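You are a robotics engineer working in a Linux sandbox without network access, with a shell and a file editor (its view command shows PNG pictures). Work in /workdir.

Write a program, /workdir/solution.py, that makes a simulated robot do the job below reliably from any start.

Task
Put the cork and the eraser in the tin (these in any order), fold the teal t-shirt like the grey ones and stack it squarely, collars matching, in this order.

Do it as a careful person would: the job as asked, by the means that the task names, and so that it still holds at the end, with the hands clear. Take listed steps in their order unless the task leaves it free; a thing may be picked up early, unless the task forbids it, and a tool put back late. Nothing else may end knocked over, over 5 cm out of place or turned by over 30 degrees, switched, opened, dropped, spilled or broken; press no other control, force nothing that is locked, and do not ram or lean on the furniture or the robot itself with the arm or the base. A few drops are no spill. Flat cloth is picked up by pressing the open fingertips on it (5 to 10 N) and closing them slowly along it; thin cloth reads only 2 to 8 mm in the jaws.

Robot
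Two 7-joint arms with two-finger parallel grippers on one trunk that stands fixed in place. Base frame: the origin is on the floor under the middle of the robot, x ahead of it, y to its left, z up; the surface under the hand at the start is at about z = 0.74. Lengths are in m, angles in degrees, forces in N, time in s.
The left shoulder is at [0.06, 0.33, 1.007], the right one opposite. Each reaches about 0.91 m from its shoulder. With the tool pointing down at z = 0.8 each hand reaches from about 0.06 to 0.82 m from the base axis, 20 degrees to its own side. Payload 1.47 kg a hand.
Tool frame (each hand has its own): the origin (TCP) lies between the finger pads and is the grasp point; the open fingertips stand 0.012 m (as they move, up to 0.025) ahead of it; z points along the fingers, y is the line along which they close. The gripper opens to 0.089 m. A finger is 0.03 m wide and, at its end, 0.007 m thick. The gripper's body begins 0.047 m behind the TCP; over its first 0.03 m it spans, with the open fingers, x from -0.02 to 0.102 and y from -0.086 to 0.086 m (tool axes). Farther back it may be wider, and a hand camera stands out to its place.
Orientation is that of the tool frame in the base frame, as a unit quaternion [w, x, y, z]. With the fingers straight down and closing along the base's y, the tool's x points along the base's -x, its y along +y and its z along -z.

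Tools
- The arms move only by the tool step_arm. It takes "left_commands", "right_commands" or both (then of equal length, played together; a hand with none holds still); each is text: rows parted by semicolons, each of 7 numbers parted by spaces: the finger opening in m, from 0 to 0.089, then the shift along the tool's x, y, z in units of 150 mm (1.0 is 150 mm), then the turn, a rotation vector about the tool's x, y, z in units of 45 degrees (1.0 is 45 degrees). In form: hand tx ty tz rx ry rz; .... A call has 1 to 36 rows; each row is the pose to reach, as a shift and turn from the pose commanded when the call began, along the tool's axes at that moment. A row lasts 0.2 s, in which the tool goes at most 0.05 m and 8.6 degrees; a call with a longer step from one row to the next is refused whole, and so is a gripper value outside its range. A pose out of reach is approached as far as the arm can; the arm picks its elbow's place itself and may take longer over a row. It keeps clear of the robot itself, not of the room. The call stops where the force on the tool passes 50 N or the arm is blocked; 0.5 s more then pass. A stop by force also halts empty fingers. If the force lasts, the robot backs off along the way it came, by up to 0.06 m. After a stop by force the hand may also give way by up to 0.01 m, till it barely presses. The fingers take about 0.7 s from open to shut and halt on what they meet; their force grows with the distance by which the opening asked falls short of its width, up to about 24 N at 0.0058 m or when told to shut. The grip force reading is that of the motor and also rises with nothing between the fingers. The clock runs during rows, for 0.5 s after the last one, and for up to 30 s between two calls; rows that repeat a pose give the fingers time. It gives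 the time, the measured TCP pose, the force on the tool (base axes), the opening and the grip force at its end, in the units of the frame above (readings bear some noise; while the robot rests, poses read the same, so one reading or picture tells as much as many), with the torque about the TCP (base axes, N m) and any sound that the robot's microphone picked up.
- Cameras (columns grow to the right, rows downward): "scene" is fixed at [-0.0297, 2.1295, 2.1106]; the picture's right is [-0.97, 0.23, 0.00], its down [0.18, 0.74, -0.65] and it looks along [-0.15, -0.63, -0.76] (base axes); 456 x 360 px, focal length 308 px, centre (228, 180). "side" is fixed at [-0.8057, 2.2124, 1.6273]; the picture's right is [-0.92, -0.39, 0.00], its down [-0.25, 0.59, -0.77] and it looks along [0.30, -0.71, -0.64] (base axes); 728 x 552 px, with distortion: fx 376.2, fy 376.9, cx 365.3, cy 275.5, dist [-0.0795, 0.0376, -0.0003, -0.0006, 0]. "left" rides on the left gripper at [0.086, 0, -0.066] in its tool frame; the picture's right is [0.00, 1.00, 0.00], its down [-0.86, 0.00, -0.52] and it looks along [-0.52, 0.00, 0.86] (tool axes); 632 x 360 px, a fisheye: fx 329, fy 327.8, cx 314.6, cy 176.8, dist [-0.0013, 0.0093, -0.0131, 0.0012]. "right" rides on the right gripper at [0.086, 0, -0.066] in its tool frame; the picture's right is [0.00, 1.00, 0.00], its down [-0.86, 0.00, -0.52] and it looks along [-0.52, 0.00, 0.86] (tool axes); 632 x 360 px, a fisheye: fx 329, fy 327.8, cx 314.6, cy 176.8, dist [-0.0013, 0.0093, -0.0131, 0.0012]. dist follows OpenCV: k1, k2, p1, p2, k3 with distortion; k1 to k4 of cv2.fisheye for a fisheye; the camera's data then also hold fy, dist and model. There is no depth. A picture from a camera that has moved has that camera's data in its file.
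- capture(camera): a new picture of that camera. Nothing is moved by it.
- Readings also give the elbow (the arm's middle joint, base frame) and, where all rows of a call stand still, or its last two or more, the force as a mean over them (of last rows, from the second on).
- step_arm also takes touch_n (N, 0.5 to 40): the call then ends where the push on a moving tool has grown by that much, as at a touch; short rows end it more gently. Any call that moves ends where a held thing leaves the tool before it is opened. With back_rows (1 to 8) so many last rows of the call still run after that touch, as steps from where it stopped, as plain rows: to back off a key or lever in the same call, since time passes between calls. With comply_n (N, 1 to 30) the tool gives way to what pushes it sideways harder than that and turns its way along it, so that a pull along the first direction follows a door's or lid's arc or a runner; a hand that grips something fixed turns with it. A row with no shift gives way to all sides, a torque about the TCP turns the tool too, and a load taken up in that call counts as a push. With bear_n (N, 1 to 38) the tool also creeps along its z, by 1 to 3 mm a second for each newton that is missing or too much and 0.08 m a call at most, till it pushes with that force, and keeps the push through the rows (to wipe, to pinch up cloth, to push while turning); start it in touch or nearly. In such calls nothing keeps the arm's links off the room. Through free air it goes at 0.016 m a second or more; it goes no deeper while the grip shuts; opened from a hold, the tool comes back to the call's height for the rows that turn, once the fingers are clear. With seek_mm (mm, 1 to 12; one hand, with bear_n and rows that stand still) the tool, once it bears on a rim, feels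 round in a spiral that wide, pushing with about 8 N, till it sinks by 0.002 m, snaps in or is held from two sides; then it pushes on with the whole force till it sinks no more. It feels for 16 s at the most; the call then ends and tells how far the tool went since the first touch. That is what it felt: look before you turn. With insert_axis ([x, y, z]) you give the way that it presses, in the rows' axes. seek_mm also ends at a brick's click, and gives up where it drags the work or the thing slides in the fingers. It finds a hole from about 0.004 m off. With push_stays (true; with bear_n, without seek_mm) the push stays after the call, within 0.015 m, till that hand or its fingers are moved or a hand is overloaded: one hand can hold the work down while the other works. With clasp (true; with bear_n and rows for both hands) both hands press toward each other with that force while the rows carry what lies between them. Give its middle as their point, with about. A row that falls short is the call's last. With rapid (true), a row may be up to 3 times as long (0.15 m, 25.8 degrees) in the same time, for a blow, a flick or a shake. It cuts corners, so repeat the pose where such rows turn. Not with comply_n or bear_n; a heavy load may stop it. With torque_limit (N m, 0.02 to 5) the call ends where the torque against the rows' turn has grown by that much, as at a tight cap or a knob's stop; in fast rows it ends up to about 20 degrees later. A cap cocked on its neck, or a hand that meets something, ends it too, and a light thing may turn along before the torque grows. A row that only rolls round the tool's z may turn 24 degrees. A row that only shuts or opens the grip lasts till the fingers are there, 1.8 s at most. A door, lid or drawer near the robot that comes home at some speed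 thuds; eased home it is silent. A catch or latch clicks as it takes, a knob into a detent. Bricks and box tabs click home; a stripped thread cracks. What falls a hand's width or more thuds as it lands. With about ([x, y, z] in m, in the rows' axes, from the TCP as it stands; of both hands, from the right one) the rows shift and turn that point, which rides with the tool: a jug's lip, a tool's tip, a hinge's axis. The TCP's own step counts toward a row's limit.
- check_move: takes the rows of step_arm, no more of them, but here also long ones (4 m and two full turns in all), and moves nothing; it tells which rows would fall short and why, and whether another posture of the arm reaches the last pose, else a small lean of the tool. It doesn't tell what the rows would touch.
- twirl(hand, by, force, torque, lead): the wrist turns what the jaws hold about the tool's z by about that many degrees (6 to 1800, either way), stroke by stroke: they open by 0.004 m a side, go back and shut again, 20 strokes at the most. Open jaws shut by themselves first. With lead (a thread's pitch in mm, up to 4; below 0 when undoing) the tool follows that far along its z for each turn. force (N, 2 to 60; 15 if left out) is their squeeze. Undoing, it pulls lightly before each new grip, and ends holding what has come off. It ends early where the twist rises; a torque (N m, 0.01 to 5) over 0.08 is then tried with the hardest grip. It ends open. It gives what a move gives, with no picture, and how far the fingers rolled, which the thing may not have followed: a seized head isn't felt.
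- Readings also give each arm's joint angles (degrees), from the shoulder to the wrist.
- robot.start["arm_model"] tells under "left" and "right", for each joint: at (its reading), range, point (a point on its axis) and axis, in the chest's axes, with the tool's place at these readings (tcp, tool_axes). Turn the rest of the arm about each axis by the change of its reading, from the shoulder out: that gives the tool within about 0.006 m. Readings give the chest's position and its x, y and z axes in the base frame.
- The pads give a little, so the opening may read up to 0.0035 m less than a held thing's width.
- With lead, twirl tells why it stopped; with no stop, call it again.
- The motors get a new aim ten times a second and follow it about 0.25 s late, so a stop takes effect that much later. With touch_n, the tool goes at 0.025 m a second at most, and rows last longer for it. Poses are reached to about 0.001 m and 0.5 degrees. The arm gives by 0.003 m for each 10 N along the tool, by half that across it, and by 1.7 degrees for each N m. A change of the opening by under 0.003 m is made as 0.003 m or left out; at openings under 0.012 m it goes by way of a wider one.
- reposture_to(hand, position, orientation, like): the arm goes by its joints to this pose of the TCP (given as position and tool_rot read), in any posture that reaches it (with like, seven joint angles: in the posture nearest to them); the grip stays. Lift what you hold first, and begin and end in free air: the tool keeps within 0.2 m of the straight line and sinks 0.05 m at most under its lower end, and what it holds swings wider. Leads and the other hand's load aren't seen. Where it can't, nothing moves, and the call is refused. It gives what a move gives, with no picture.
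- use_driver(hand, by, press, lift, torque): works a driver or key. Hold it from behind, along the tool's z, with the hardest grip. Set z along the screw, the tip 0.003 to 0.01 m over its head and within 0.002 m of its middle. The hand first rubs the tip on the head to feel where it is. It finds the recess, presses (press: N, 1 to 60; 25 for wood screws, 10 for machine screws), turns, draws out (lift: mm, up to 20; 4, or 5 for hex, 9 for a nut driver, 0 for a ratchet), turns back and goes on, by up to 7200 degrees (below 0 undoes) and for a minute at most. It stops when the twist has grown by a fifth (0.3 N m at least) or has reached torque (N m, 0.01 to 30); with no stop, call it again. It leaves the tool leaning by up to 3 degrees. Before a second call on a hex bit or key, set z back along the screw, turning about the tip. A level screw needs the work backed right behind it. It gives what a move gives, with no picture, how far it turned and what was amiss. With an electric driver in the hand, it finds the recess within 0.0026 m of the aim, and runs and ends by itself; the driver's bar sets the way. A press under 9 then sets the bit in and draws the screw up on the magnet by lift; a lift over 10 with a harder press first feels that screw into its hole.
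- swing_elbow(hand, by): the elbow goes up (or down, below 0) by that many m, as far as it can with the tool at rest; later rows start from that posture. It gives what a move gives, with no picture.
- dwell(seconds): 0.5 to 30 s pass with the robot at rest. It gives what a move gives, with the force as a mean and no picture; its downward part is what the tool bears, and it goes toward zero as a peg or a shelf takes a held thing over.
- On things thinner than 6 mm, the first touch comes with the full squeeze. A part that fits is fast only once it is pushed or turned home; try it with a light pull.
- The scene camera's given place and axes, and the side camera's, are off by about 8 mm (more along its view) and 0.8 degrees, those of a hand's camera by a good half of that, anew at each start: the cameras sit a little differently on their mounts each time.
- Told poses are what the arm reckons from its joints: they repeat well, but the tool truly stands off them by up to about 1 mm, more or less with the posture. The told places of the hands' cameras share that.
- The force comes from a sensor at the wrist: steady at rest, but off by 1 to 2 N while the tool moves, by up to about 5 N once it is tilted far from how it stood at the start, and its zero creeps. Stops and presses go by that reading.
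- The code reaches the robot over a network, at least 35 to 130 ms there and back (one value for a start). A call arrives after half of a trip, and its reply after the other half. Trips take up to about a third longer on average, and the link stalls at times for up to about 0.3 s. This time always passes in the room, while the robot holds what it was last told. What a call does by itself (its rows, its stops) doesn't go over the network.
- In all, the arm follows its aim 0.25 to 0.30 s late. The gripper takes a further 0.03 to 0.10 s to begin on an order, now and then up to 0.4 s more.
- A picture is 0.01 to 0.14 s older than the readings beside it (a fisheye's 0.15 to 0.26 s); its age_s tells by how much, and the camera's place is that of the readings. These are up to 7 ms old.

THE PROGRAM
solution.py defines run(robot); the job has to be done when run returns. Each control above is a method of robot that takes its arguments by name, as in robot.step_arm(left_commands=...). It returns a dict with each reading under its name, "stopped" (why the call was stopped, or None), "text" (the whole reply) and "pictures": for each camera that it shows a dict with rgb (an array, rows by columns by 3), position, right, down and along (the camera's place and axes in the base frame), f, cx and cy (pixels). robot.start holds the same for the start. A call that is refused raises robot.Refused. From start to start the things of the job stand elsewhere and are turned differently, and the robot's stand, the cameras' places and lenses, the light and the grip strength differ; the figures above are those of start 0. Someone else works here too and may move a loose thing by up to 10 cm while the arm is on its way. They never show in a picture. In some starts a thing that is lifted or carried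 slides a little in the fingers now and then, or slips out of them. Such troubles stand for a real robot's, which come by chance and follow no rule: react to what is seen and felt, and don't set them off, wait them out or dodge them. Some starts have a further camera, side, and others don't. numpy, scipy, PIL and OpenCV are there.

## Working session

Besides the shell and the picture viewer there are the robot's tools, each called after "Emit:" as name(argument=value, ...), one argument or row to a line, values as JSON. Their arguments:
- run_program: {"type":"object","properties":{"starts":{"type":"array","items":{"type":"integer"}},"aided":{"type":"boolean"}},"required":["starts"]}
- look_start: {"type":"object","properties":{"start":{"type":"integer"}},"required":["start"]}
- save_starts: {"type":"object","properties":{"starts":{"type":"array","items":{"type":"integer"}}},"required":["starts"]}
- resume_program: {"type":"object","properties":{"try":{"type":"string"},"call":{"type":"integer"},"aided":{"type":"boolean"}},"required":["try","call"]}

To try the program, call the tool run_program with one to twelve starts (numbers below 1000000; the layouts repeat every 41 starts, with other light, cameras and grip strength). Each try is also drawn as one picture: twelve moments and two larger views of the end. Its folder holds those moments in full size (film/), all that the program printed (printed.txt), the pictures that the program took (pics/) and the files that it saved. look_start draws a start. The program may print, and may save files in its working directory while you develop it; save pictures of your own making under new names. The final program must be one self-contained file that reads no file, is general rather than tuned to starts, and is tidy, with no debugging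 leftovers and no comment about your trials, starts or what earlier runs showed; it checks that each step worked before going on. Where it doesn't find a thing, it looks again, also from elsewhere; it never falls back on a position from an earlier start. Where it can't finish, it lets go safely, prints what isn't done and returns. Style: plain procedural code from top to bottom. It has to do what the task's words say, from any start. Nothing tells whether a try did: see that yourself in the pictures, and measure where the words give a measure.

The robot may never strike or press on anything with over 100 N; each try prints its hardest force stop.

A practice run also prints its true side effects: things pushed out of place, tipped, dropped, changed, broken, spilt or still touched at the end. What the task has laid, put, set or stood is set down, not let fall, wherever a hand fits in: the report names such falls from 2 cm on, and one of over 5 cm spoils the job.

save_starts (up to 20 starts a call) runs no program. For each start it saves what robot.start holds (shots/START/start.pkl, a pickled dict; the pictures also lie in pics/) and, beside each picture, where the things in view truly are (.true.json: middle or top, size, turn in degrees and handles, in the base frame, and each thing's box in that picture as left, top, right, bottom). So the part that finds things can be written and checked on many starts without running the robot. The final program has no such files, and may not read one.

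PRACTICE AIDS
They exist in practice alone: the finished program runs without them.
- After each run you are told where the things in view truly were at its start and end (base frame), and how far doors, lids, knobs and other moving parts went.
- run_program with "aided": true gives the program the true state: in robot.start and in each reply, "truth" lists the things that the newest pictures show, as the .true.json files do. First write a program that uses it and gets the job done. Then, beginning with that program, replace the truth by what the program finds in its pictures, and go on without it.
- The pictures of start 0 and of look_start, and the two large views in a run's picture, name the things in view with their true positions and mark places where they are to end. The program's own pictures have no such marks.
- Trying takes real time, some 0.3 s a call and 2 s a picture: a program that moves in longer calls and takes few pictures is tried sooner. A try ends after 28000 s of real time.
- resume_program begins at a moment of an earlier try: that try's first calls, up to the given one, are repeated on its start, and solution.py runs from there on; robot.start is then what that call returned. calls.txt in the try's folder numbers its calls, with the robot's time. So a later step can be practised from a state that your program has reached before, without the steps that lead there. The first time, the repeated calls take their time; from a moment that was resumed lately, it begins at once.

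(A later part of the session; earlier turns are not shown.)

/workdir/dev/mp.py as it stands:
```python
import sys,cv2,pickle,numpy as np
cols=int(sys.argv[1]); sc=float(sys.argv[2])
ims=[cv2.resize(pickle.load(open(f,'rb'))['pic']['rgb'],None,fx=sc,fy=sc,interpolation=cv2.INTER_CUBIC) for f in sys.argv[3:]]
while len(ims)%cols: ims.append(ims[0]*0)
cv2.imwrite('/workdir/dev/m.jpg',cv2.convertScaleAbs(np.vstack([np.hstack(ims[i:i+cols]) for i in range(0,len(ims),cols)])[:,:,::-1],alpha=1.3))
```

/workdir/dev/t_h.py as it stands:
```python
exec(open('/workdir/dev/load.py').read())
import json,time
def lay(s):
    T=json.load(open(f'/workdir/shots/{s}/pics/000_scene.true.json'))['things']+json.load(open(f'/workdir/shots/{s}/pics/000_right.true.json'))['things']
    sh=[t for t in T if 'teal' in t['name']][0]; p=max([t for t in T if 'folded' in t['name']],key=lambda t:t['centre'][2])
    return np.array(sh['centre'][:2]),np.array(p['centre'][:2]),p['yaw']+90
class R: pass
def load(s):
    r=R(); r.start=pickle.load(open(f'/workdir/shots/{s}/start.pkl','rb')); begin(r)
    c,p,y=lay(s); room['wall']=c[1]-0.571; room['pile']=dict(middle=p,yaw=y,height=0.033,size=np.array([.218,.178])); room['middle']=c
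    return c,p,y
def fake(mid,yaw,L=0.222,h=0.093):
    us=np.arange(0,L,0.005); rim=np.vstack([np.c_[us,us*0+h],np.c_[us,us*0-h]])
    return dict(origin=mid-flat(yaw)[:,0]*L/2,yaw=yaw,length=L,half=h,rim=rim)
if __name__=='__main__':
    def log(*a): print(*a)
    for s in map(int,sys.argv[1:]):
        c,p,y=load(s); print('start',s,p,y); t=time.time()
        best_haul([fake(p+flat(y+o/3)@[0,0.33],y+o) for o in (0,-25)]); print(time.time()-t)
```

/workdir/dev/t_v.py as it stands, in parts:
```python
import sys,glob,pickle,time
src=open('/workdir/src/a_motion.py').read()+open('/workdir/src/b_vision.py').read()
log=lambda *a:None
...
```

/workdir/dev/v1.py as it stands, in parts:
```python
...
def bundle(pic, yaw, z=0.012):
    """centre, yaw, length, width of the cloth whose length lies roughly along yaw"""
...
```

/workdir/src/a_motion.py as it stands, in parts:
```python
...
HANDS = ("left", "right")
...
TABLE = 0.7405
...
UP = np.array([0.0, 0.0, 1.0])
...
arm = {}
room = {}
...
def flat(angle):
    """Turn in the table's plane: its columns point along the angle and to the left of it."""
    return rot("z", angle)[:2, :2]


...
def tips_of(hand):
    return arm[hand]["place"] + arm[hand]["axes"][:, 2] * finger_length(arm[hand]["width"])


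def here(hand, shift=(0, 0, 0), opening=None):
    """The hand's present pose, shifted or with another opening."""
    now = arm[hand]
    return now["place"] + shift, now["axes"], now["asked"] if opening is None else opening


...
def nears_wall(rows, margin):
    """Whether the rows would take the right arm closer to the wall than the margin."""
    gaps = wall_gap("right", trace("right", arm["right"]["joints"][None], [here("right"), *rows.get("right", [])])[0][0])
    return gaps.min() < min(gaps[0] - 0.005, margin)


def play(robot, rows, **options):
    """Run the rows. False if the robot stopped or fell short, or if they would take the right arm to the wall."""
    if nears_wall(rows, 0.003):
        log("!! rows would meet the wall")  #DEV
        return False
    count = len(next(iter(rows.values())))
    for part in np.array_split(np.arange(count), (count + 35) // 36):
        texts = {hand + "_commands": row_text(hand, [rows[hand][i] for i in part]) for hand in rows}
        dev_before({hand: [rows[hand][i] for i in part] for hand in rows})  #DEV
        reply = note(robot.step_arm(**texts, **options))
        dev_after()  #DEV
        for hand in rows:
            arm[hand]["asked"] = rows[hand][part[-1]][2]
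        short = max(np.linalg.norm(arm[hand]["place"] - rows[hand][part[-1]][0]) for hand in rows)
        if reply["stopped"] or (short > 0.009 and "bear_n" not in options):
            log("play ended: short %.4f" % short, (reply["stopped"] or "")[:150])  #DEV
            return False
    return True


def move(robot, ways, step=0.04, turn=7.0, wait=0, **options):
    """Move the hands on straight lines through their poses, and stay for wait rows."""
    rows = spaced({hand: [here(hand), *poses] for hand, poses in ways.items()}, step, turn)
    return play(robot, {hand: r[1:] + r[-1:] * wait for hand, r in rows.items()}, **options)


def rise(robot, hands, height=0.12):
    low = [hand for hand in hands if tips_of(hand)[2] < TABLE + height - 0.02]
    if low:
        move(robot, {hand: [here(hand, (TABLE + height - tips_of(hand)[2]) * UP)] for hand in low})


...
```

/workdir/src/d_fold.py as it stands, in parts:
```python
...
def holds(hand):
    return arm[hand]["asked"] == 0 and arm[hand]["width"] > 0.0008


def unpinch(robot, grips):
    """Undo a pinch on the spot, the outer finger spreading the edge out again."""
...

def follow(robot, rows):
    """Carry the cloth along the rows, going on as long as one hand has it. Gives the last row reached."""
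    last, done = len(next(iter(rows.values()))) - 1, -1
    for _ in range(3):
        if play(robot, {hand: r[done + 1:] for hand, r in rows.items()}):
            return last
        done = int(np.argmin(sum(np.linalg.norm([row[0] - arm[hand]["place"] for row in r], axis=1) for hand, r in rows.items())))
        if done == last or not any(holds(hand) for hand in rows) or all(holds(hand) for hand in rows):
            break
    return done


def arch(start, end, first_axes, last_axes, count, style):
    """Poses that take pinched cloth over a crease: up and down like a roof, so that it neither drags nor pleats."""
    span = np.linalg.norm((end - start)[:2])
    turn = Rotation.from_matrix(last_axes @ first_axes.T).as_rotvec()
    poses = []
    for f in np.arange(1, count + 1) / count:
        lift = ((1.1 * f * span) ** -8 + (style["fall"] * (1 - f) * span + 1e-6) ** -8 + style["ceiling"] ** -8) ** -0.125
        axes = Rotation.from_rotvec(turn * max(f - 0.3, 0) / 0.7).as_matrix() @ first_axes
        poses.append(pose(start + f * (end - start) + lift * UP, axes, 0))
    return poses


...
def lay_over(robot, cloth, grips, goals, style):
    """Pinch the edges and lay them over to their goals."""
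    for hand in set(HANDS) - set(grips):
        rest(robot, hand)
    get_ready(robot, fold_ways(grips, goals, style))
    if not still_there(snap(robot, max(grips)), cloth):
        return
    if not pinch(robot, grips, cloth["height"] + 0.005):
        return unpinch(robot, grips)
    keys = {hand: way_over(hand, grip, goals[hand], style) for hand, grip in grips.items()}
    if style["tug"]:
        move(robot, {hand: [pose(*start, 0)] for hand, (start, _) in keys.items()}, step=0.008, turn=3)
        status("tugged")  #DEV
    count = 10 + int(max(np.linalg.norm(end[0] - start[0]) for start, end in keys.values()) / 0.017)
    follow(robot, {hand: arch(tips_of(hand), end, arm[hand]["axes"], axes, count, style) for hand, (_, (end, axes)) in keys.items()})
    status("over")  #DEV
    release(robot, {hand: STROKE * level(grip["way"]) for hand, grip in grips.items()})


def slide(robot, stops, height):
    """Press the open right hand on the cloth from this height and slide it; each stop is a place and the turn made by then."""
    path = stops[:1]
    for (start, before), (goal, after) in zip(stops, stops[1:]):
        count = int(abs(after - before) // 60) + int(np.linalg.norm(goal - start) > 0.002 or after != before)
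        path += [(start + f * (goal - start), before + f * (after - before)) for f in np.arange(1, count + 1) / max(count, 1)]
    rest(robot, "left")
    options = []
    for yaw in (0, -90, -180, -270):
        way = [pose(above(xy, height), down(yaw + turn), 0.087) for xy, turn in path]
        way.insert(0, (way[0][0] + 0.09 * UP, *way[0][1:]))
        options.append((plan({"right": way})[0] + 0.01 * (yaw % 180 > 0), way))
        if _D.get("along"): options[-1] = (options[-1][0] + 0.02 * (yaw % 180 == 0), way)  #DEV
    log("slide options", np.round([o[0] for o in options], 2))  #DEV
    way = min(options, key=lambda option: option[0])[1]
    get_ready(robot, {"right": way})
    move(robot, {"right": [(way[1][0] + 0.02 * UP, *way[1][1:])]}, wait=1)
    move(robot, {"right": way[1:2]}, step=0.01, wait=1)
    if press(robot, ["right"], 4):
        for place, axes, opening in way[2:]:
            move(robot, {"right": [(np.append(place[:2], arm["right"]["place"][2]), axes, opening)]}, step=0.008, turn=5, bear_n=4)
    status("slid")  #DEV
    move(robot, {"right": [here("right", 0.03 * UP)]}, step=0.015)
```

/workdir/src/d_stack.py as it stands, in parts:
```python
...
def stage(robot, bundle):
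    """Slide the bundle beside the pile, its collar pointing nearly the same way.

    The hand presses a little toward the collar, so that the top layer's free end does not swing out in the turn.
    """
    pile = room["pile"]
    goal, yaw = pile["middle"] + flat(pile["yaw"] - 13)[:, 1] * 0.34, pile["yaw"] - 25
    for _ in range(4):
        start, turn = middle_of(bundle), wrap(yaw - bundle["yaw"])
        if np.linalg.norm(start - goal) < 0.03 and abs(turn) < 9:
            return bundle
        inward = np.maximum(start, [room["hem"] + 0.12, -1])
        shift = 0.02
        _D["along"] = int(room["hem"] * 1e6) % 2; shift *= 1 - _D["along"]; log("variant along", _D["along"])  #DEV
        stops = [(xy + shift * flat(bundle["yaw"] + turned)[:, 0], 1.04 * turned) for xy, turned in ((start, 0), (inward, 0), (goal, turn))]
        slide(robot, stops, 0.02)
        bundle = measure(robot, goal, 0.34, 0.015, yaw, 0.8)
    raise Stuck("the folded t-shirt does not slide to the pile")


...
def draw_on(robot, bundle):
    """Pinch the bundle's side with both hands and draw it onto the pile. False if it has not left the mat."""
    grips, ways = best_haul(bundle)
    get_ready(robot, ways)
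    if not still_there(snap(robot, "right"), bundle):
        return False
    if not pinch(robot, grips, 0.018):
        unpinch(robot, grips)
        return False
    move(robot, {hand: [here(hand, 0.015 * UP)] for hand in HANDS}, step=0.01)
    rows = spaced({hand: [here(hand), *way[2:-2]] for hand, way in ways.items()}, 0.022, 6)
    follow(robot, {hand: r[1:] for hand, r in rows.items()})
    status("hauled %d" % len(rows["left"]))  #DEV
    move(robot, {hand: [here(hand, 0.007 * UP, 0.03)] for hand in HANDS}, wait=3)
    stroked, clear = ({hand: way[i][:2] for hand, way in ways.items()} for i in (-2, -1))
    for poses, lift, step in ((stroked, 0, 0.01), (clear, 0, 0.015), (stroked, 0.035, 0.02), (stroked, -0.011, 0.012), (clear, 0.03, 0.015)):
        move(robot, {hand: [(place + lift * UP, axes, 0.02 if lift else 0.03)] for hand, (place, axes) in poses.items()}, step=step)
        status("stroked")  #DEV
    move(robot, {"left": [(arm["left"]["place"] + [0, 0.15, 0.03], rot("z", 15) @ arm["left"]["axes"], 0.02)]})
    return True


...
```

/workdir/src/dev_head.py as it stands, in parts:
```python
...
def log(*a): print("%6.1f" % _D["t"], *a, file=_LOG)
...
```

```bash
cd /workdir; python3 dev/rep.py 058; cp dev/m.jpg dev/z.jpg; grep -H -e "variant" -e "slide options" runs/058_*/log.txt | cut -c6-; python3 dev/rect.py sf 058
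```

```text
058_start161955 hover 2 grips 2 pinches 5 slides 2 | w 332 254 254 179 178 178 176 186 | len 0.2206 OFF  [ 0.0026 -0.0015] -4.4 top []
      107.1 swing left 0.04 low 0.121 0.121 0.121 wall 0.455 stray 0.198 2
      145.3 swing left 0.24 low 0.121 0.104 0.104 wall 0.365 stray 0.237 2
      263.5 swing left 0.17 low 0.121 0.102 0.102 wall 0.395 stray 0.225 2
      292.9 swing left 0.67 low 0.121 0.121 0.121 wall 0.284 stray 0.324 2
058_start192675 hover 2 grips 2 pinches 5 slides 1 | w 332 251 252 183 184 184 189 | len 0.2222 OFF  [ 0.0017 -0.0044] -0.4 top []
      112.3 swing left 0.10 low 0.121 0.121 0.121 wall 0.384 stray 0.209 2
      151.6 swing left 0.28 low 0.121 0.104 0.104 wall 0.364 stray 0.246 2
      249.8 swing left 0.22 low 0.121 0.102 0.102 wall 0.383 stray 0.233 2
      280.6 swing left 0.74 low 0.121 0.121 0.121 wall 0.262 stray 0.338 2
058_start275090 hover 2 grips 2 pinches 5 slides 2 | w 330 252 253 180 181 181 181 188 | len 0.2192 OFF  [-0.0008 -0.0024] 0.3 top []
      103.5 swing left 0.05 low 0.121 0.121 0.121 wall 0.454 stray 0.200 2
      144.0 swing left 0.23 low 0.121 0.104 0.104 wall 0.367 stray 0.236 2
      265.7 swing left 0.20 low 0.121 0.102 0.102 wall 0.372 stray 0.230 2
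      296.9 swing left 0.70 low 0.121 0.121 0.121 wall 0.265 stray 0.329 2
058_start333717 hover 2 grips 2 pinches 5 slides 1 | w 331 254 254 184 181 179 186 | len 0.2226 OFF  [ 0.0025 -0.0003] 0.3 top []
      25.5 swing right 1.11 low 0.122 0.063 0.111 wall 0.040 stray 0.085 2
      145.1 swing left 0.18 low 0.122 0.103 0.104 wall 0.364 stray 0.226 2
      247.1 swing left 0.11 low 0.122 0.102 0.102 wall 0.388 stray 0.211 2
      276.5 swing left 0.71 low 0.122 0.122 0.122 wall 0.258 stray 0.331 2
      281.6 swing right 0.09 low 0.122 0.122 0.122 wall 0.018 stray 0.012 2
058_start457569 hover 2 grips 2 pinches 5 slides 2 | w 332 259 258 178 178 176 177 184 | len 0.2211 OFF  [ 0.0036 -0.0044] -5.1 top []
      107.9 swing left 0.02 low 0.122 0.122 0.122 wall 0.385 stray 0.194 2
      147.1 swing left 0.13 low 0.122 0.104 0.104 wall 0.363 stray 0.216 2
      270.9 swing left 0.09 low 0.122 0.102 0.102 wall 0.378 stray 0.208 2
      303.2 swing left 0.57 low 0.122 0.122 0.122 wall 0.257 stray 0.304 2
058_start466170 hover 2 grips 2 pinches 5 slides 2 | w 331 255 254 179 179 178 176 186 | len 0.2263 OFF  [0.0037 0.0015] -2.0 top []
      110.3 swing left 0.05 low 0.121 0.121 0.121 wall 0.453 stray 0.200 2
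      151.6 swing left 0.23 low 0.121 0.104 0.104 wall 0.363 stray 0.237 2
      273.0 swing left 0.20 low 0.121 0.102 0.102 wall 0.383 stray 0.230 2
      305.9 swing left 0.74 low 0.121 0.121 0.121 wall 0.258 stray 0.337 2
058_start604671 hover 2 grips 2 pinches 5 slides 2 | w 331 255 254 179 179 179 176 191 | len 0.2138 OFF  [0.0028 0.0026] -0.7 top []
      105.2 swing left 0.05 low 0.121 0.121 0.121 wall 0.455 stray 0.201 2
      144.9 swing left 0.24 low 0.121 0.104 0.104 wall 0.363 stray 0.238 2
      166.4 swing left 1.73 low 0.121 0.059 0.121 wall 0.552 stray 0.204 2
      267.8 swing left 0.20 low 0.121 0.102 0.102 wall 0.379 stray 0.229 2
      298.4 swing left 0.70 low 0.121 0.121 0.121 wall 0.256 stray 0.329 2
058_start622484 hover 2 grips 2 pinches 5 slides 2 | w 332 256 256 185 184 183 180 188 | len 0.2251 OFF  [-0.0012  0.0017] 2.3 top []
      103.3 swing left 0.04 low 0.121 0.121 0.121 wall 0.452 stray 0.198 2
      140.0 swing left 0.24 low 0.121 0.104 0.104 wall 0.361 stray 0.239 2
      261.8 swing left 0.19 low 0.121 0.102 0.102 wall 0.394 stray 0.229 2
      293.6 swing left 0.78 low 0.121 0.121 0.121 wall 0.252 stray 0.346 2
058_start748543 hover 2 grips 2 pinches 5 slides 1 | w 333 258 258 179 176 171 181 | len 0.2245 OFF  [0.0023 0.0002] -1.4 top []
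      104.3 swing left 0.09 low 0.121 0.121 0.121 wall 0.386 stray 0.208 2
      144.2 swing left 0.28 low 0.121 0.104 0.104 wall 0.363 stray 0.246 2
      179.5 swing left 0.02 low 0.121 0.083 0.104 wall 0.638 stray 0.118 2
      251.3 swing left 0.23 low 0.121 0.102 0.102 wall 0.377 stray 0.236 2
      284.5 swing left 0.76 low 0.121 0.121 0.121 wall 0.265 stray 0.342 2
058_start753195 hover 2 grips 2 pinches 5 slides 2 | w 330 251 253 180 180 178 176 183 | len 0.2163 OFF  [ 0.0048 -0.0024] -2.0 top []
      103.9 swing left 0.05 low 0.122 0.122 0.122 wall 0.453 stray 0.200 2
      141.1 swing left 0.25 low 0.122 0.104 0.104 wall 0.359 stray 0.239 2
      162.1 swing left 1.73 low 0.122 0.059 0.122 wall 0.549 stray 0.204 2
      264.4 swing left 0.18 low 0.122 0.102 0.102 wall 0.380 stray 0.227 2
      294.5 swing left 0.64 low 0.122 0.122 0.122 wall 0.279 stray 0.318 2
058_start835092 hover 2 grips 2 pinches 5 slides 1 | w 331 250 253 179 176 173 185 | len 0.2195 OFF  [0.0029 0.0013] 0.1 top []
      24.0 swing right 0.23 low 0.122 0.111 0.111 wall 0.014 stray 0.070 2
      24.0 swing right 0.24 low 0.122 0.122 0.122 wall 0.014 stray 0.017 1
      145.6 swing left 0.18 low 0.122 0.103 0.104 wall 0.362 stray 0.226 2
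      248.6 swing left 0.10 low 0.122 0.102 0.102 wall 0.384 stray 0.211 2
      278.2 swing left 0.61 low 0.122 0.122 0.122 wall 0.279 stray 0.312 2
      283.3 swing right 0.17 low 0.122 0.122 0.122 wall 0.016 stray 0.013 2
058_start959888 hover 2 grips 2 pinches 5 slides 1 | w 332 258 258 179 176 174 184 | len 0.2256 OFF  [-0.001  -0.0004] -1.9 top []
      26.5 swing right 0.41 low 0.121 0.111 0.111 wall 0.010 stray 0.137 2
      26.5 swing right 0.34 low 0.121 0.121 0.121 wall 0.012 stray 0.028 1
      26.5 swing right 0.10 low 0.121 0.121 0.121 wall 0.017 stray 0.013 0
      150.7 swing left 0.18 low 0.121 0.103 0.104 wall 0.363 stray 0.226 2
      246.5 swing left 0.07 low 0.121 0.102 0.102 wall 0.399 stray 0.203 2
      277.9 swing left 0.51 low 0.121 0.121 0.121 wall 0.297 stray 0.293 2
058_start161955/log.txt: 176.1 slide options [0.   0.01 0.   0.01]
058_start161955/log.txt: 235.2 variant along 1
058_start161955/log.txt: 235.2 slide options [13.72  2.45  0.02  0.01]
058_start192675/log.txt: 220.9 variant along 0
058_start192675/log.txt: 220.9 slide options [14.73  3.51  0.    0.01]
058_start275090/log.txt: 174.2 slide options [0.   0.01 0.   0.01]
058_start275090/log.txt: 234.7 variant along 1
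058_start275090/log.txt: 234.7 slide options [14.7   3.44  0.02  0.01]
058_start333717/log.txt: 215.7 variant along 0
058_start333717/log.txt: 215.7 slide options [14.81  3.58  0.    0.01]
058_start457569/log.txt: 178.6 slide options [0.   0.01 0.   0.01]
058_start457569/log.txt: 240.5 variant along 1
058_start457569/log.txt: 240.5 slide options [14.34  3.1   0.02  0.01]
058_start466170/log.txt: 181.9 slide options [0.   0.01 0.   0.01]
058_start466170/log.txt: 241.3 variant along 0
058_start466170/log.txt: 241.3 slide options [14.86  3.56  0.    0.01]
058_start604671/log.txt: 178.0 slide options [0.   0.01 0.   0.01]
058_start604671/log.txt: 236.9 variant along 0
058_start604671/log.txt: 236.9 slide options [15.08  3.75  0.    0.01]
058_start622484/log.txt: 171.3 slide options [0.   0.01 0.   0.01]
058_start622484/log.txt: 230.4 variant along 0
058_start622484/log.txt: 230.4 slide options [14.36  3.13  0.    0.01]
058_start748543/log.txt: 219.8 variant along 0
058_start748543/log.txt: 219.8 slide options [14.31  2.99  0.    0.01]
058_start753195/log.txt: 173.6 slide options [0.   0.01 0.   0.01]
058_start753195/log.txt: 233.8 variant along 0
058_start753195/log.txt: 233.8 slide options [14.29  2.94  0.    0.01]
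058_start835092/log.txt: 216.8 variant along 0
058_start835092/log.txt: 216.8 slide options [14.61  3.19  0.    0.01]
058_start959888/log.txt: 218.9 variant along 1
058_start959888/log.txt: 218.9 slide options [13.26  1.91  0.02  0.01]
```

View /workdir/dev/m.jpg

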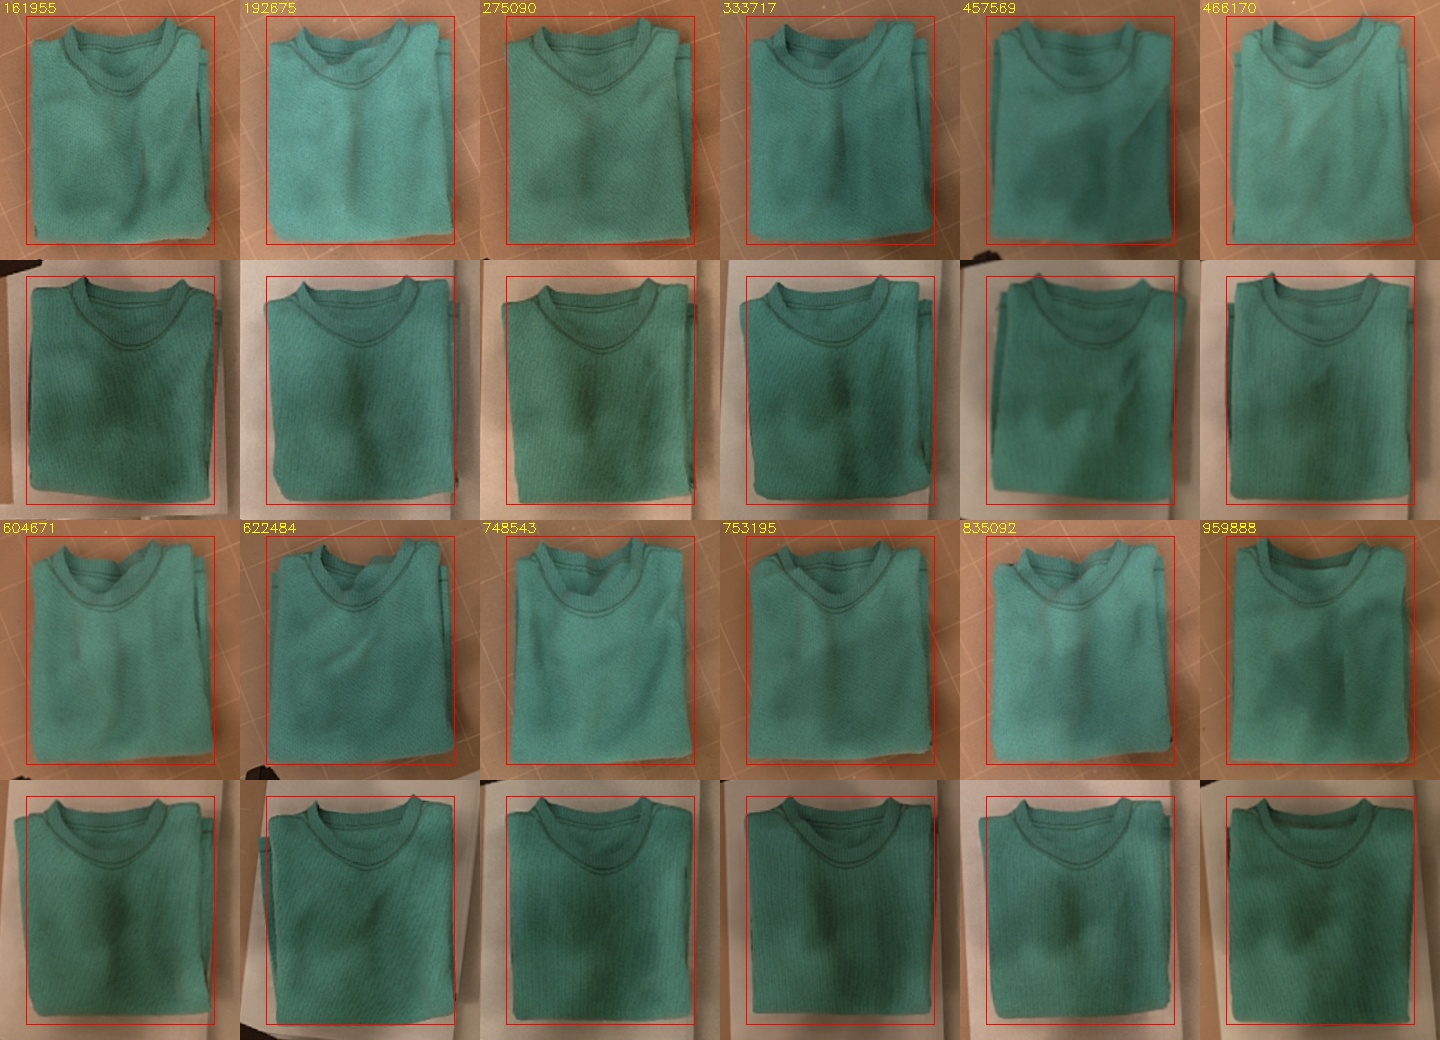

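```bash
cd /workdir; for r in runs/058_* runs/051_* runs/050_*; do echo $(basename $r) $(grep -h -e "set down at" -e "gripped" $r/log.txt | awk '{print $NF}') "|" $(grep -h -e " over " -e " hauled" $r/log.txt | grep -o "w=[0-9.]*" | cut -c5-8 | tr '\n' ' '); done; grep -h -i -l "slip\|left the tool\|leaves the tool" runs/0[45]*/log.txt | head
```

```text
058_start161955 0.0272 -0.0001 0.0211 -0.0011 | 0032 0038 0262 0029 0035 0045 0048 0035 0067 0093
058_start192675 0.0272 0.0002 0.0216 -0.0016 | 0032 0040 0260 0036 0027 0044 0020 0024 0076 0084
058_start275090 0.0268 -0.0004 0.0212 -0.0007 | 0029 0040 0260 0036 0040 0036 0023 0036 0085 0085
058_start333717 0.0273 0.0009 0.0213 0.0002 | 0032 0038 0259 0035 0028 0046 0021 0046 0073 0080
058_start457569 0.0274 0.0002 0.0211 0.0056 | 0037 0037 0255 0033 0044 0037 0041 0048 0081 0092
058_start466170 0.0272 0.0002 0.0213 -0.0003 | 0041 0053 0260 0024 0053 0044 0027 0027 0080 0088
058_start604671 0.0269 0.0001 0.0211 0.0008 | 0029 0051 0256 0038 0038 0045 0019 0019 0080 0083
058_start622484 0.0274 0.0006 0.0213 -0.0024 | 0030 0042 0262 0034 0027 0034 0042 0027 0076 0072
058_start748543 0.0273 -0.0007 0.0212 -0.0008 | 0044 0040 0265 0036 0048 0044 0040 0027 0080 0084
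058_start753195 0.0272 0.0001 0.0424 0.0020 | 0036 0040 0256 0036 0040 0044 0020 0028 0076 0080
058_start835092 0.0272 0.0007 0.0212 0.0004 | 0028 0040 0256 0028 0040 0036 0020 0036 0068 0084
058_start959888 0.0276 0.0001 0.0213 -0.0002 | 0024 0039 0264 0036 0039 0036 0048 0033 0075 0087
051_start351405 0.0272 -0.0004 0.0213 0.0014 | 0035 0035 0255 0035 0040 0045 0025 0025 0075 0088
051_start47162 0.0272 -0.0007 0.0212 -0.0004 | 0029 0040 0259 0032 0036 0036 0020 0032 0072 0076
051_start489891 0.0273 -0.0008 0.0213 0.0020 | 0027 0041 0257 0032 0043 0041 0041 0027 0073 0081
051_start633761 0.0267 0.0001 0.0211 0.0026 | 0031 0047 0260 0025 0040 0043 0059 0015 0068 0081
051_start720295 0.0272 0.0005 0.0217 -0.0010 | 0029 0040 0256 0040 0036 0036 0021 0025 0076 0072
051_start845088 0.0268 -0.0050 0.0272 |
051_start884179 0.0272 0.0002 0.0212 -0.0006 | 0036 0040 0256 0036 0028 0044 0020 0048 0076 0088
051_start935797 0.0274 -0.0004 0.0213 -0.0012 | 0034 0042 0255 0034 0042 0049 0061 0027 0080 0087
050_start6161 0.0272 0.0000 0.0428 0.0013 | 0036 0052 0256 0036 0024 0048 0036 0028 0076 0080
050_start6176 0.0275 -0.0003 0.0215 0.0002 | 0032 0040 0260 0040 0053 0047 0055 0027 0073 0085
050_start6180 0.0276 -0.0002 0.0213 0.0036 | 0036 0029 0256 0029 0025 0036 0021 0040 0068 0087
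050_start6183 0.0268 -0.0041 0.0211 -0.0005 | 0036 0048 0256 0036 0029 0043 0036 0019 0079 0079
050_start6184 0.0274 -0.0015 0.0425 0.0008 | 0036 0043 0256 0036 0036 0036 0022 0014 0072 0086
050_start6186 0.0272 0.0006 0.0213 0.0001 | 0032 0041 0264 0024 0041 0041 0032 0024 0077 0088
050_start6187 0.0277 -0.0043 0.0277 -0.0035 0.0277 -0.0034 0.0277 -0.0037 0.0277 -0.0041 0.0274 -0.0040 0.0274 -0.0050 0.0274 -0.0034 |
050_start6189 0.0269 -0.0004 0.0217 -0.0007 | 0032 0038 0262 0032 0049 0046 0024 0028 0077 0084
runs/044_start4102/log.txt
runs/055_start633761/log.txt
```

View /workdir/runs/058_start604671/film.png

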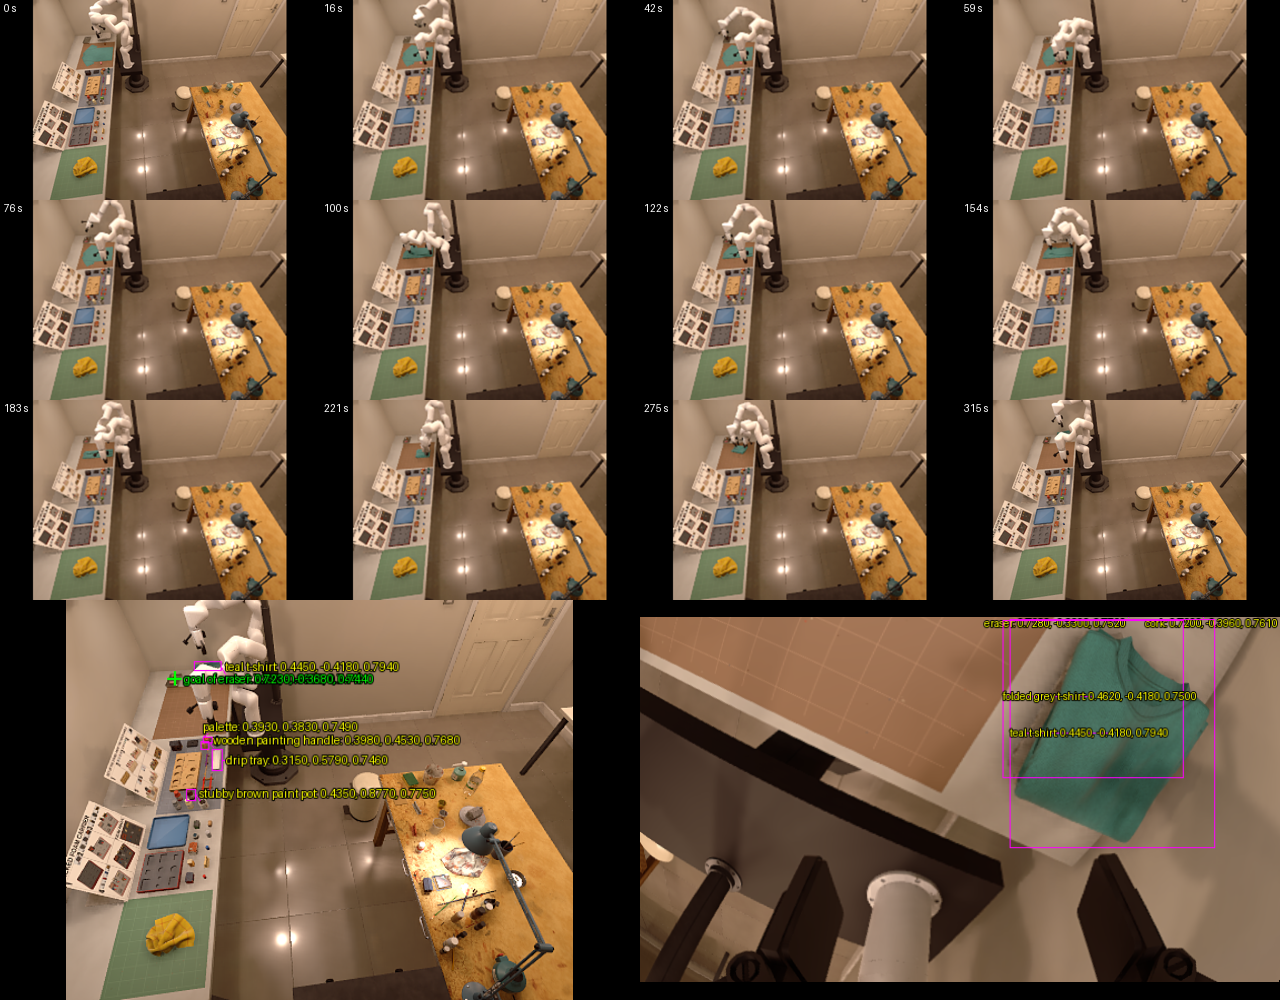

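```bash
cd /workdir; ls runs/058_start604671 | head -40 | tr '\n' ' '; echo; grep -h hover runs/058_*/log.txt | cut -c1-120; head -c 600 runs/058_start604671/calls.txt
```

```text
calls.txt film film.png joints.pkl log.txt pics printed.txt solution.py state_bundle.pkl state_drawn.pkl state_staged.pkl state_strip.pkl state_survey.pkl state_tin.pkl v01.pkl v02.pkl v03.pkl v04.pkl v05.pkl v06.pkl v07.pkl v08.pkl v09.pkl v10.pkl v11.pkl v12.pkl v13.pkl v14.pkl v15.pkl v16.pkl v17.pkl v18.pkl v19.pkl v20.pkl v21.pkl v22.pkl v23.pkl v24.pkl v25.pkl v26.pkl 
  26.9 hover cork [ 0.4889 -0.2449] {'middle': array([ 0.4847, -0.2461]), 'yaw': 14.010382652282715, 'rank': 2.217916836
  52.2 hover eraser [0.3797 0.2573] {'middle': array([0.38  , 0.2558]), 'yaw': 18.134469985961914, 'rank': 2.48641270513
  33.8 hover cork [ 0.3229 -0.2179] {'middle': array([ 0.3218, -0.2171]), 'yaw': 23.30418586730957, 'rank': 2.4873304761
  59.8 hover eraser [0.3934 0.2344] {'middle': array([0.3934, 0.2342]), 'yaw': 65.34756469726562, 'rank': 2.498317785137
  27.6 hover cork [ 0.3773 -0.2262] {'middle': array([ 0.3688, -0.2286]), 'yaw': 16.050607681274414, 'rank': 2.192416329
  53.0 hover eraser [0.5141 0.2569] {'middle': array([0.5148, 0.2547]), 'yaw': 95.4626636505127, 'rank': 2.4373438638570
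  31.1 hover cork [ 0.2927 -0.1838] {'middle': array([ 0.2908, -0.1829]), 'yaw': 32.018463134765625, 'rank': 2.161544035
  56.5 hover eraser [0.3989 0.3494] {'middle': array([0.3999, 0.3482]), 'yaw': 76.57223510742188, 'rank': 2.277425427718
  28.5 hover cork [ 0.5119 -0.2083] {'middle': array([ 0.5069, -0.2069]), 'yaw': 15.430817604064941, 'rank': 2.172973989
  55.8 hover eraser [0.3425 0.3563] {'middle': array([0.3444, 0.3554]), 'yaw': 8.252676963806152, 'rank': 1.975250666280
  29.5 hover cork [ 0.4018 -0.2043] {'middle': array([ 0.3987, -0.2061]), 'yaw': 18.371034622192383, 'rank': 2.286266052
  56.3 hover eraser [0.348  0.2525] {'middle': array([0.3491, 0.2509]), 'yaw': 150.81306076049805, 'rank': 2.48259143056
  27.8 hover cork [ 0.4208 -0.2183] {'middle': array([ 0.4167, -0.217 ]), 'yaw': 14.84461498260498, 'rank': 2.3064713484
  53.6 hover eraser [0.4371 0.239 ] {'middle': array([0.4382, 0.238 ]), 'yaw': 107.7282543182373, 'rank': 2.486334179995
  27.8 hover cork [ 0.384  -0.2112] {'middle': array([ 0.3806, -0.2119]), 'yaw': 19.816659927368164, 'rank': 2.214426465
  53.3 hover eraser [0.5309 0.2734] {'middle': array([0.5315, 0.2717]), 'yaw': 102.43103504180908, 'rank': 2.48335258583
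  28.7 hover cork [ 0.469  -0.1791] {'middle': array([ 0.4645, -0.1823]), 'yaw': 20.58884048461914, 'rank': 1.9598897169
  53.5 hover eraser [0.379  0.2233] {'middle': array([0.3787, 0.222 ]), 'yaw': 20.84490203857422, 'rank': 2.278909508914
  27.6 hover cork [ 0.3987 -0.1739] {'middle': array([ 0.3945, -0.1754]), 'yaw': 25.13401222229004, 'rank': 2.2043897727
  52.6 hover eraser [0.3004 0.3342] {'middle': array([0.2995, 0.3332]), 'yaw': 162.06976318359375, 'rank': 1.82136914003
  30.8 hover cork [ 0.3655 -0.1917] {'middle': array([ 0.3642, -0.1932]), 'yaw': 24.586320877075195, 'rank': 2.148469946
  56.5 hover eraser [0.4503 0.3418] {'middle': array([0.4499, 0.3418]), 'yaw': 49.94662857055664, 'rank': 2.408073992249
  36.6 hover cork [ 0.2517 -0.21  ] {'middle': array([ 0.2574, -0.2073]), 'yaw': 32.04121017456055, 'rank': 2.0673850866
  62.7 hover eraser [0.2727 0.293 ] {'middle': array([0.273 , 0.2929]), 'yaw': 42.17701721191406, 'rank': 2.253332651330
1 3.0 s reposture_to
2 5.6 s reposture_to
3 5.7 s capture
4 9.1 s reposture_to
5 9.1 s capture
6 11.3 s reposture_to
7 11.4 s capture
8 16.4 s reposture_to
9 16.4 s capture
10 18.0 s reposture_to
11 18.0 s capture
12 24.1 s reposture_to
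13 24.2 s capture
14 26.6 s reposture_to
15 27.8 s step_arm
16 27.9 s capture
17 28.9 s step_arm
18 29.0 s capture
19 31.4 s step_arm
20 32.6 s step_arm
21 36.6 s step_arm
22 38.9 s step_arm
23 40.9 s step_arm
24 42.1 s step_arm
25 43.3 s step_arm
26 44.4 s step_arm
27 46.7 s reposture_to
28 47.9 s step_arm
29 48.0 s capture
30 51.6 s reposture_to
31 53.6 s ste
```

```bash
cd /workdir; grep -h -i -B3 -A3 "slip\|left the tool\|leaves the tool" runs/044_start4102/log.txt runs/055_start633761/log.txt | cut -c1-260; grep -h "play ended" runs/0*/log.txt | cut -c8- | sed 's/short [0-9.]*//' | cut -c1-110 | sed 's/[0-9.]\+/N/g' | sort | uniq -c | sort -rn | head -20; grep -h -e tugged runs/058*/log.txt | grep -o "w=[0-9.]*" | tr '\n' ' '; cat dev/callno.sh
```

```text
 339.5 picture v12
 339.5    truth {'centre': [0.429, -0.415, 0.791], 'top_z': 0.81, 'corners': [[0.332, -0.511, 0.792], [0.529, -0.515, 0.79], [0.534, -0.32, 0.793], [0.336, -0.314, 0.787]]}
 339.5    truth grey [0.438, -0.415, 0.771] -95.0
 340.8 play ended: short 0.0265 stopped in row 4 (right hand): the held thing left the tool; the commanded pose is now the measured one
 340.8 picture v13
 340.8    truth {'centre': [0.429, -0.415, 0.792], 'top_z': 0.812, 'corners': [[0.331, -0.51, 0.792], [0.53, -0.515, 0.792], [0.534, -0.32, 0.793], [0.336, -0.314, 0.787]]}
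 340.8    truth grey [0.438, -0.415, 0.771] -95.0
--
 218.9 swing right 0.00 low 0.121 0.105 0.105 wall 0.101 stray 0.011 2
 228.0 pressed | l tip=[0.25   0.6197 0.3147] F=[-0.3  0.2  0.3] w=0.0260 | r tip=[0.383  0.0697 0.0102] F=[-1.3 -1.4  7.4] w=0.0809
 237.2 slid | l tip=[0.25   0.6197 0.3147] F=[-0.4  0.2  0.3] w=0.0260 | r tip=[ 0.4596 -0.0033  0.004 ] F=[-0.6  1.5  7.3] w=0.0825
 238.7 play ended: short 0.0053 stopped in row 3 (right hand): the held thing left the tool; the commanded pose is now the measured one
 240.0 plan ['right'] 0.00 gap 0.278 wall 0.094 faults 0.00 0.00
 240.0 swing right 0.00 low 0.115 0.115 0.121 wall 0.084 stray 0.012 2
 245.5 picture v02
    113 play ended:  stopped in row N (right hand): the force on the tool changed by as much as was asked; the command
      7 play ended:  stopped in row N (right hand): the arm was blocked (forearm on something outside); the commanded 
      3 play ended:  
      2 play ended:  stopped in row N (right hand): the held thing left the tool; the commanded pose is now the measur
      2 play ended:  stopped in row N (left hand): the force on the tool changed by as much as was asked; the commande
      1 play ended:  stopped in row N (right hand): the force on the tool changed by as much as was asked; the comman
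      1 play ended:  stopped in row N (right hand): the arm was blocked (forearm on something outside); the commanded
w=0.0048 w=0.0035 w=0.0020 w=0.0040 w=0.0023 w=0.0036 w=0.0021 w=0.0046 w=0.0059 w=0.0048 w=0.0032 w=0.0027 w=0.0019 w=0.0048 w=0.0046 w=0.0027 w=0.0067 w=0.0027 w=0.0020 w=0.0028 w=0.0020 w=0.0036 w=0.0060 w=0.0033 #!/bin/bash
t=$(grep "checkpoint $2" /workdir/runs/$1/log.txt | tail -1 | awk '{print $1}'); awk -v t=$t '$2<=t+0.01{n=$1} END{print n}' /workdir/runs/$1/calls.txt
```

```bash
cd /workdir; cp -r src src_bak2; python3 - <<'E'
def sub(p, *pairs):
    s=open(p).read()
    for a,b in pairs:
        assert s.count(a)==1,(p,a,s.count(a))
        s=s.replace(a,b)
    open(p,'w').write(s)

sub('src/a_motion.py',
('''    """Run the rows. False if the robot stopped or fell short, or if they would take the right arm to the wall."""
    if nears_wall(rows, 0.003):
''','''    """Run the rows. False if the hands fell short or were stopped; room["stop"] tells why they were."""
    if nears_wall(rows, 0.003):
        room["stop"] = "the arm would meet the wall"
'''),
('''        short = max(np.linalg.norm(arm[hand]["place"] - rows[hand][part[-1]][0]) for hand in rows)
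        if reply["stopped"] or''','''        room["stop"] = reply["stopped"]
        short = max(np.linalg.norm(arm[hand]["place"] - rows[hand][part[-1]][0]) for hand in rows)
        if room["stop"] or'''),
('''    low = [hand for hand in hands if tips_of(hand)[2] < TABLE + height - 0.02]
    if low:
        move(robot, {hand: [here(hand, (TABLE + height - tips_of(hand)[2]) * UP)] for hand in low})
''','''    """Take the fingertips up to this height; cloth that comes off them may stop them on the way."""
    for _ in range(3):
        low = [hand for hand in hands if tips_of(hand)[2] < TABLE + height - 0.02]
        if low:
            move(robot, {hand: [here(hand, (TABLE + height - tips_of(hand)[2]) * UP)] for hand in low})
'''))

s=open('src/d_fold.py').read()
old=s[s.index('def follow('):s.index('def arch(')]
sub('src/d_fold.py',
(old,'''def follow(robot, rows, undo):
    """Carry the cloth along the rows, the first being the present pose, and go on as long as one hand has it.

    If the arms are held up, or a hand loses the cloth within undo rows, it is laid back instead: then False.
    """
    last, done = len(next(iter(rows.values()))) - 1, 0
    for _ in range(4):
        if done == last or play(robot, {hand: r[done + 1:] for hand, r in rows.items()}) or not room["stop"]:
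            break
        done = int(np.argmin(sum(np.linalg.norm([row[0] - arm[hand]["place"] for row in r], axis=1) for hand, r in rows.items())))
        held = [holds(hand) for hand in rows]
        log("!! follow", done, last, held)  #DEV
        if "left the tool" not in room["stop"] or (done < undo and not all(held)):
            play(robot, {hand: r[done::-1] for hand, r in rows.items()})
            return False
        if not any(held):
            break
    return True


'''),
('''    follow(robot, {hand: arch(tips_of(hand), end, arm[hand]["axes"], axes, count, style) for hand, (_, (end, axes)) in keys.items()})
''','''    rows = {hand: [here(hand), *arch(tips_of(hand), end, arm[hand]["axes"], axes, count, style)] for hand, (_, (end, axes)) in keys.items()}
    if not (all(holds(hand) for hand in grips) and follow(robot, rows, 0.7 * count)):
        return unpinch(robot, grips)
'''),
('''        if _D.get("along"): options[-1] = (options[-1][0] + 0.02 * (yaw % 180 == 0), way)  #DEV
    log("slide options", np.round([o[0] for o in options], 2))  #DEV
''',''))

sub('src/d_stack.py',
('''        shift = 0.02
        _D["along"] = int(room["hem"] * 1e6) % 2; shift *= 1 - _D["along"]; log("variant along", _D["along"])  #DEV
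        stops = [(xy + shift * flat(bundle["yaw"] + turned)[:, 0], 1.04 * turned) for xy, turned in ((start, 0), (inward, 0), (goal, turn))]
        slide(robot, stops, 0.02)
''','''        stops = ((start, 0), (inward, 0), (goal, turn))
        slide(robot, [(xy + 0.02 * flat(bundle["yaw"] + turned)[:, 0], 1.04 * turned) for xy, turned in stops], 0.02)
'''),
('''    follow(robot, {hand: r[1:] for hand, r in rows.items()})
''','''    if not (all(holds(hand) for hand in HANDS) and follow(robot, rows, 7)):
        unpinch(robot, grips)
        return False
'''),
('''    move(robot, {"left": [(arm["left"]["place"] + [0, 0.15, 0.03]''','''    rise(robot, HANDS)
    move(robot, {"left": [(arm["left"]["place"] + [0, 0.15, 0.03]'''))
E
grep -h "hauled\|stroked" runs/058_start604671/log.txt | cut -c1-200; for s in 604671 835092; do dev/callno.sh 058_start$s strip;dev/callno.sh 058_start$s staged; dev/callno.sh 058_start$s tin; done; cat src/x7.py src/x9.py
```

```text
 287.7 hauled 25 | l tip=[ 0.3779 -0.467   0.066 ] F=[ 2.5  0.  -0.1] w=0.0080 | r tip=[ 0.5128 -0.4636  0.0626] F=[-2.6  0.5  0.7] w=0.0083
 290.5 stroked | l tip=[ 0.3787 -0.4877  0.0748] F=[-0.6 -0.2 -0.2] w=0.0301 | r tip=[ 0.5159 -0.4869  0.0723] F=[ 0.1  0.3 -0.3] w=0.0294
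 292.1 stroked | l tip=[ 0.3657 -0.4617  0.131 ] F=[-0.4 -0.2 -0.3] w=0.0301 | r tip=[ 0.5222 -0.4648  0.1357] F=[ 0.3  0.2 -0.3] w=0.0294
 293.3 stroked | l tip=[ 0.3796 -0.488   0.1092] F=[-0.5 -0.3 -0.2] w=0.0195 | r tip=[ 0.5154 -0.4876  0.1068] F=[ 0.2  0.1 -0.1] w=0.0205
 294.7 stroked | l tip=[ 0.3787 -0.4881  0.0635] F=[-0.5 -0.3  0.3] w=0.0195 | r tip=[ 0.5162 -0.4871  0.0612] F=[0.3 0.3 0.6] w=0.0198
 296.9 stroked | l tip=[ 0.367  -0.462   0.1603] F=[-0.7 -0.2 -0.5] w=0.0195 | r tip=[ 0.5221 -0.4655  0.165 ] F=[ 0.1  0.2 -0.4] w=0.0205
97
141
44
97
131
46
def run(robot):
    begin(robot); restore(robot, RUN, "staged")
    draw_on(robot, room["bundle"]); on_pile(robot)
    look(robot, room["pile"]["middle"], -270, 0.22, 45)
    let_go(robot)
def run(robot):
    begin(robot); restore(robot, "043_start4102", "drawn")
    pat(robot, on_pile(robot)[0])
    on_pile(robot)
    look(robot, room["pile"]["middle"], -270, 0.22, 45)
```

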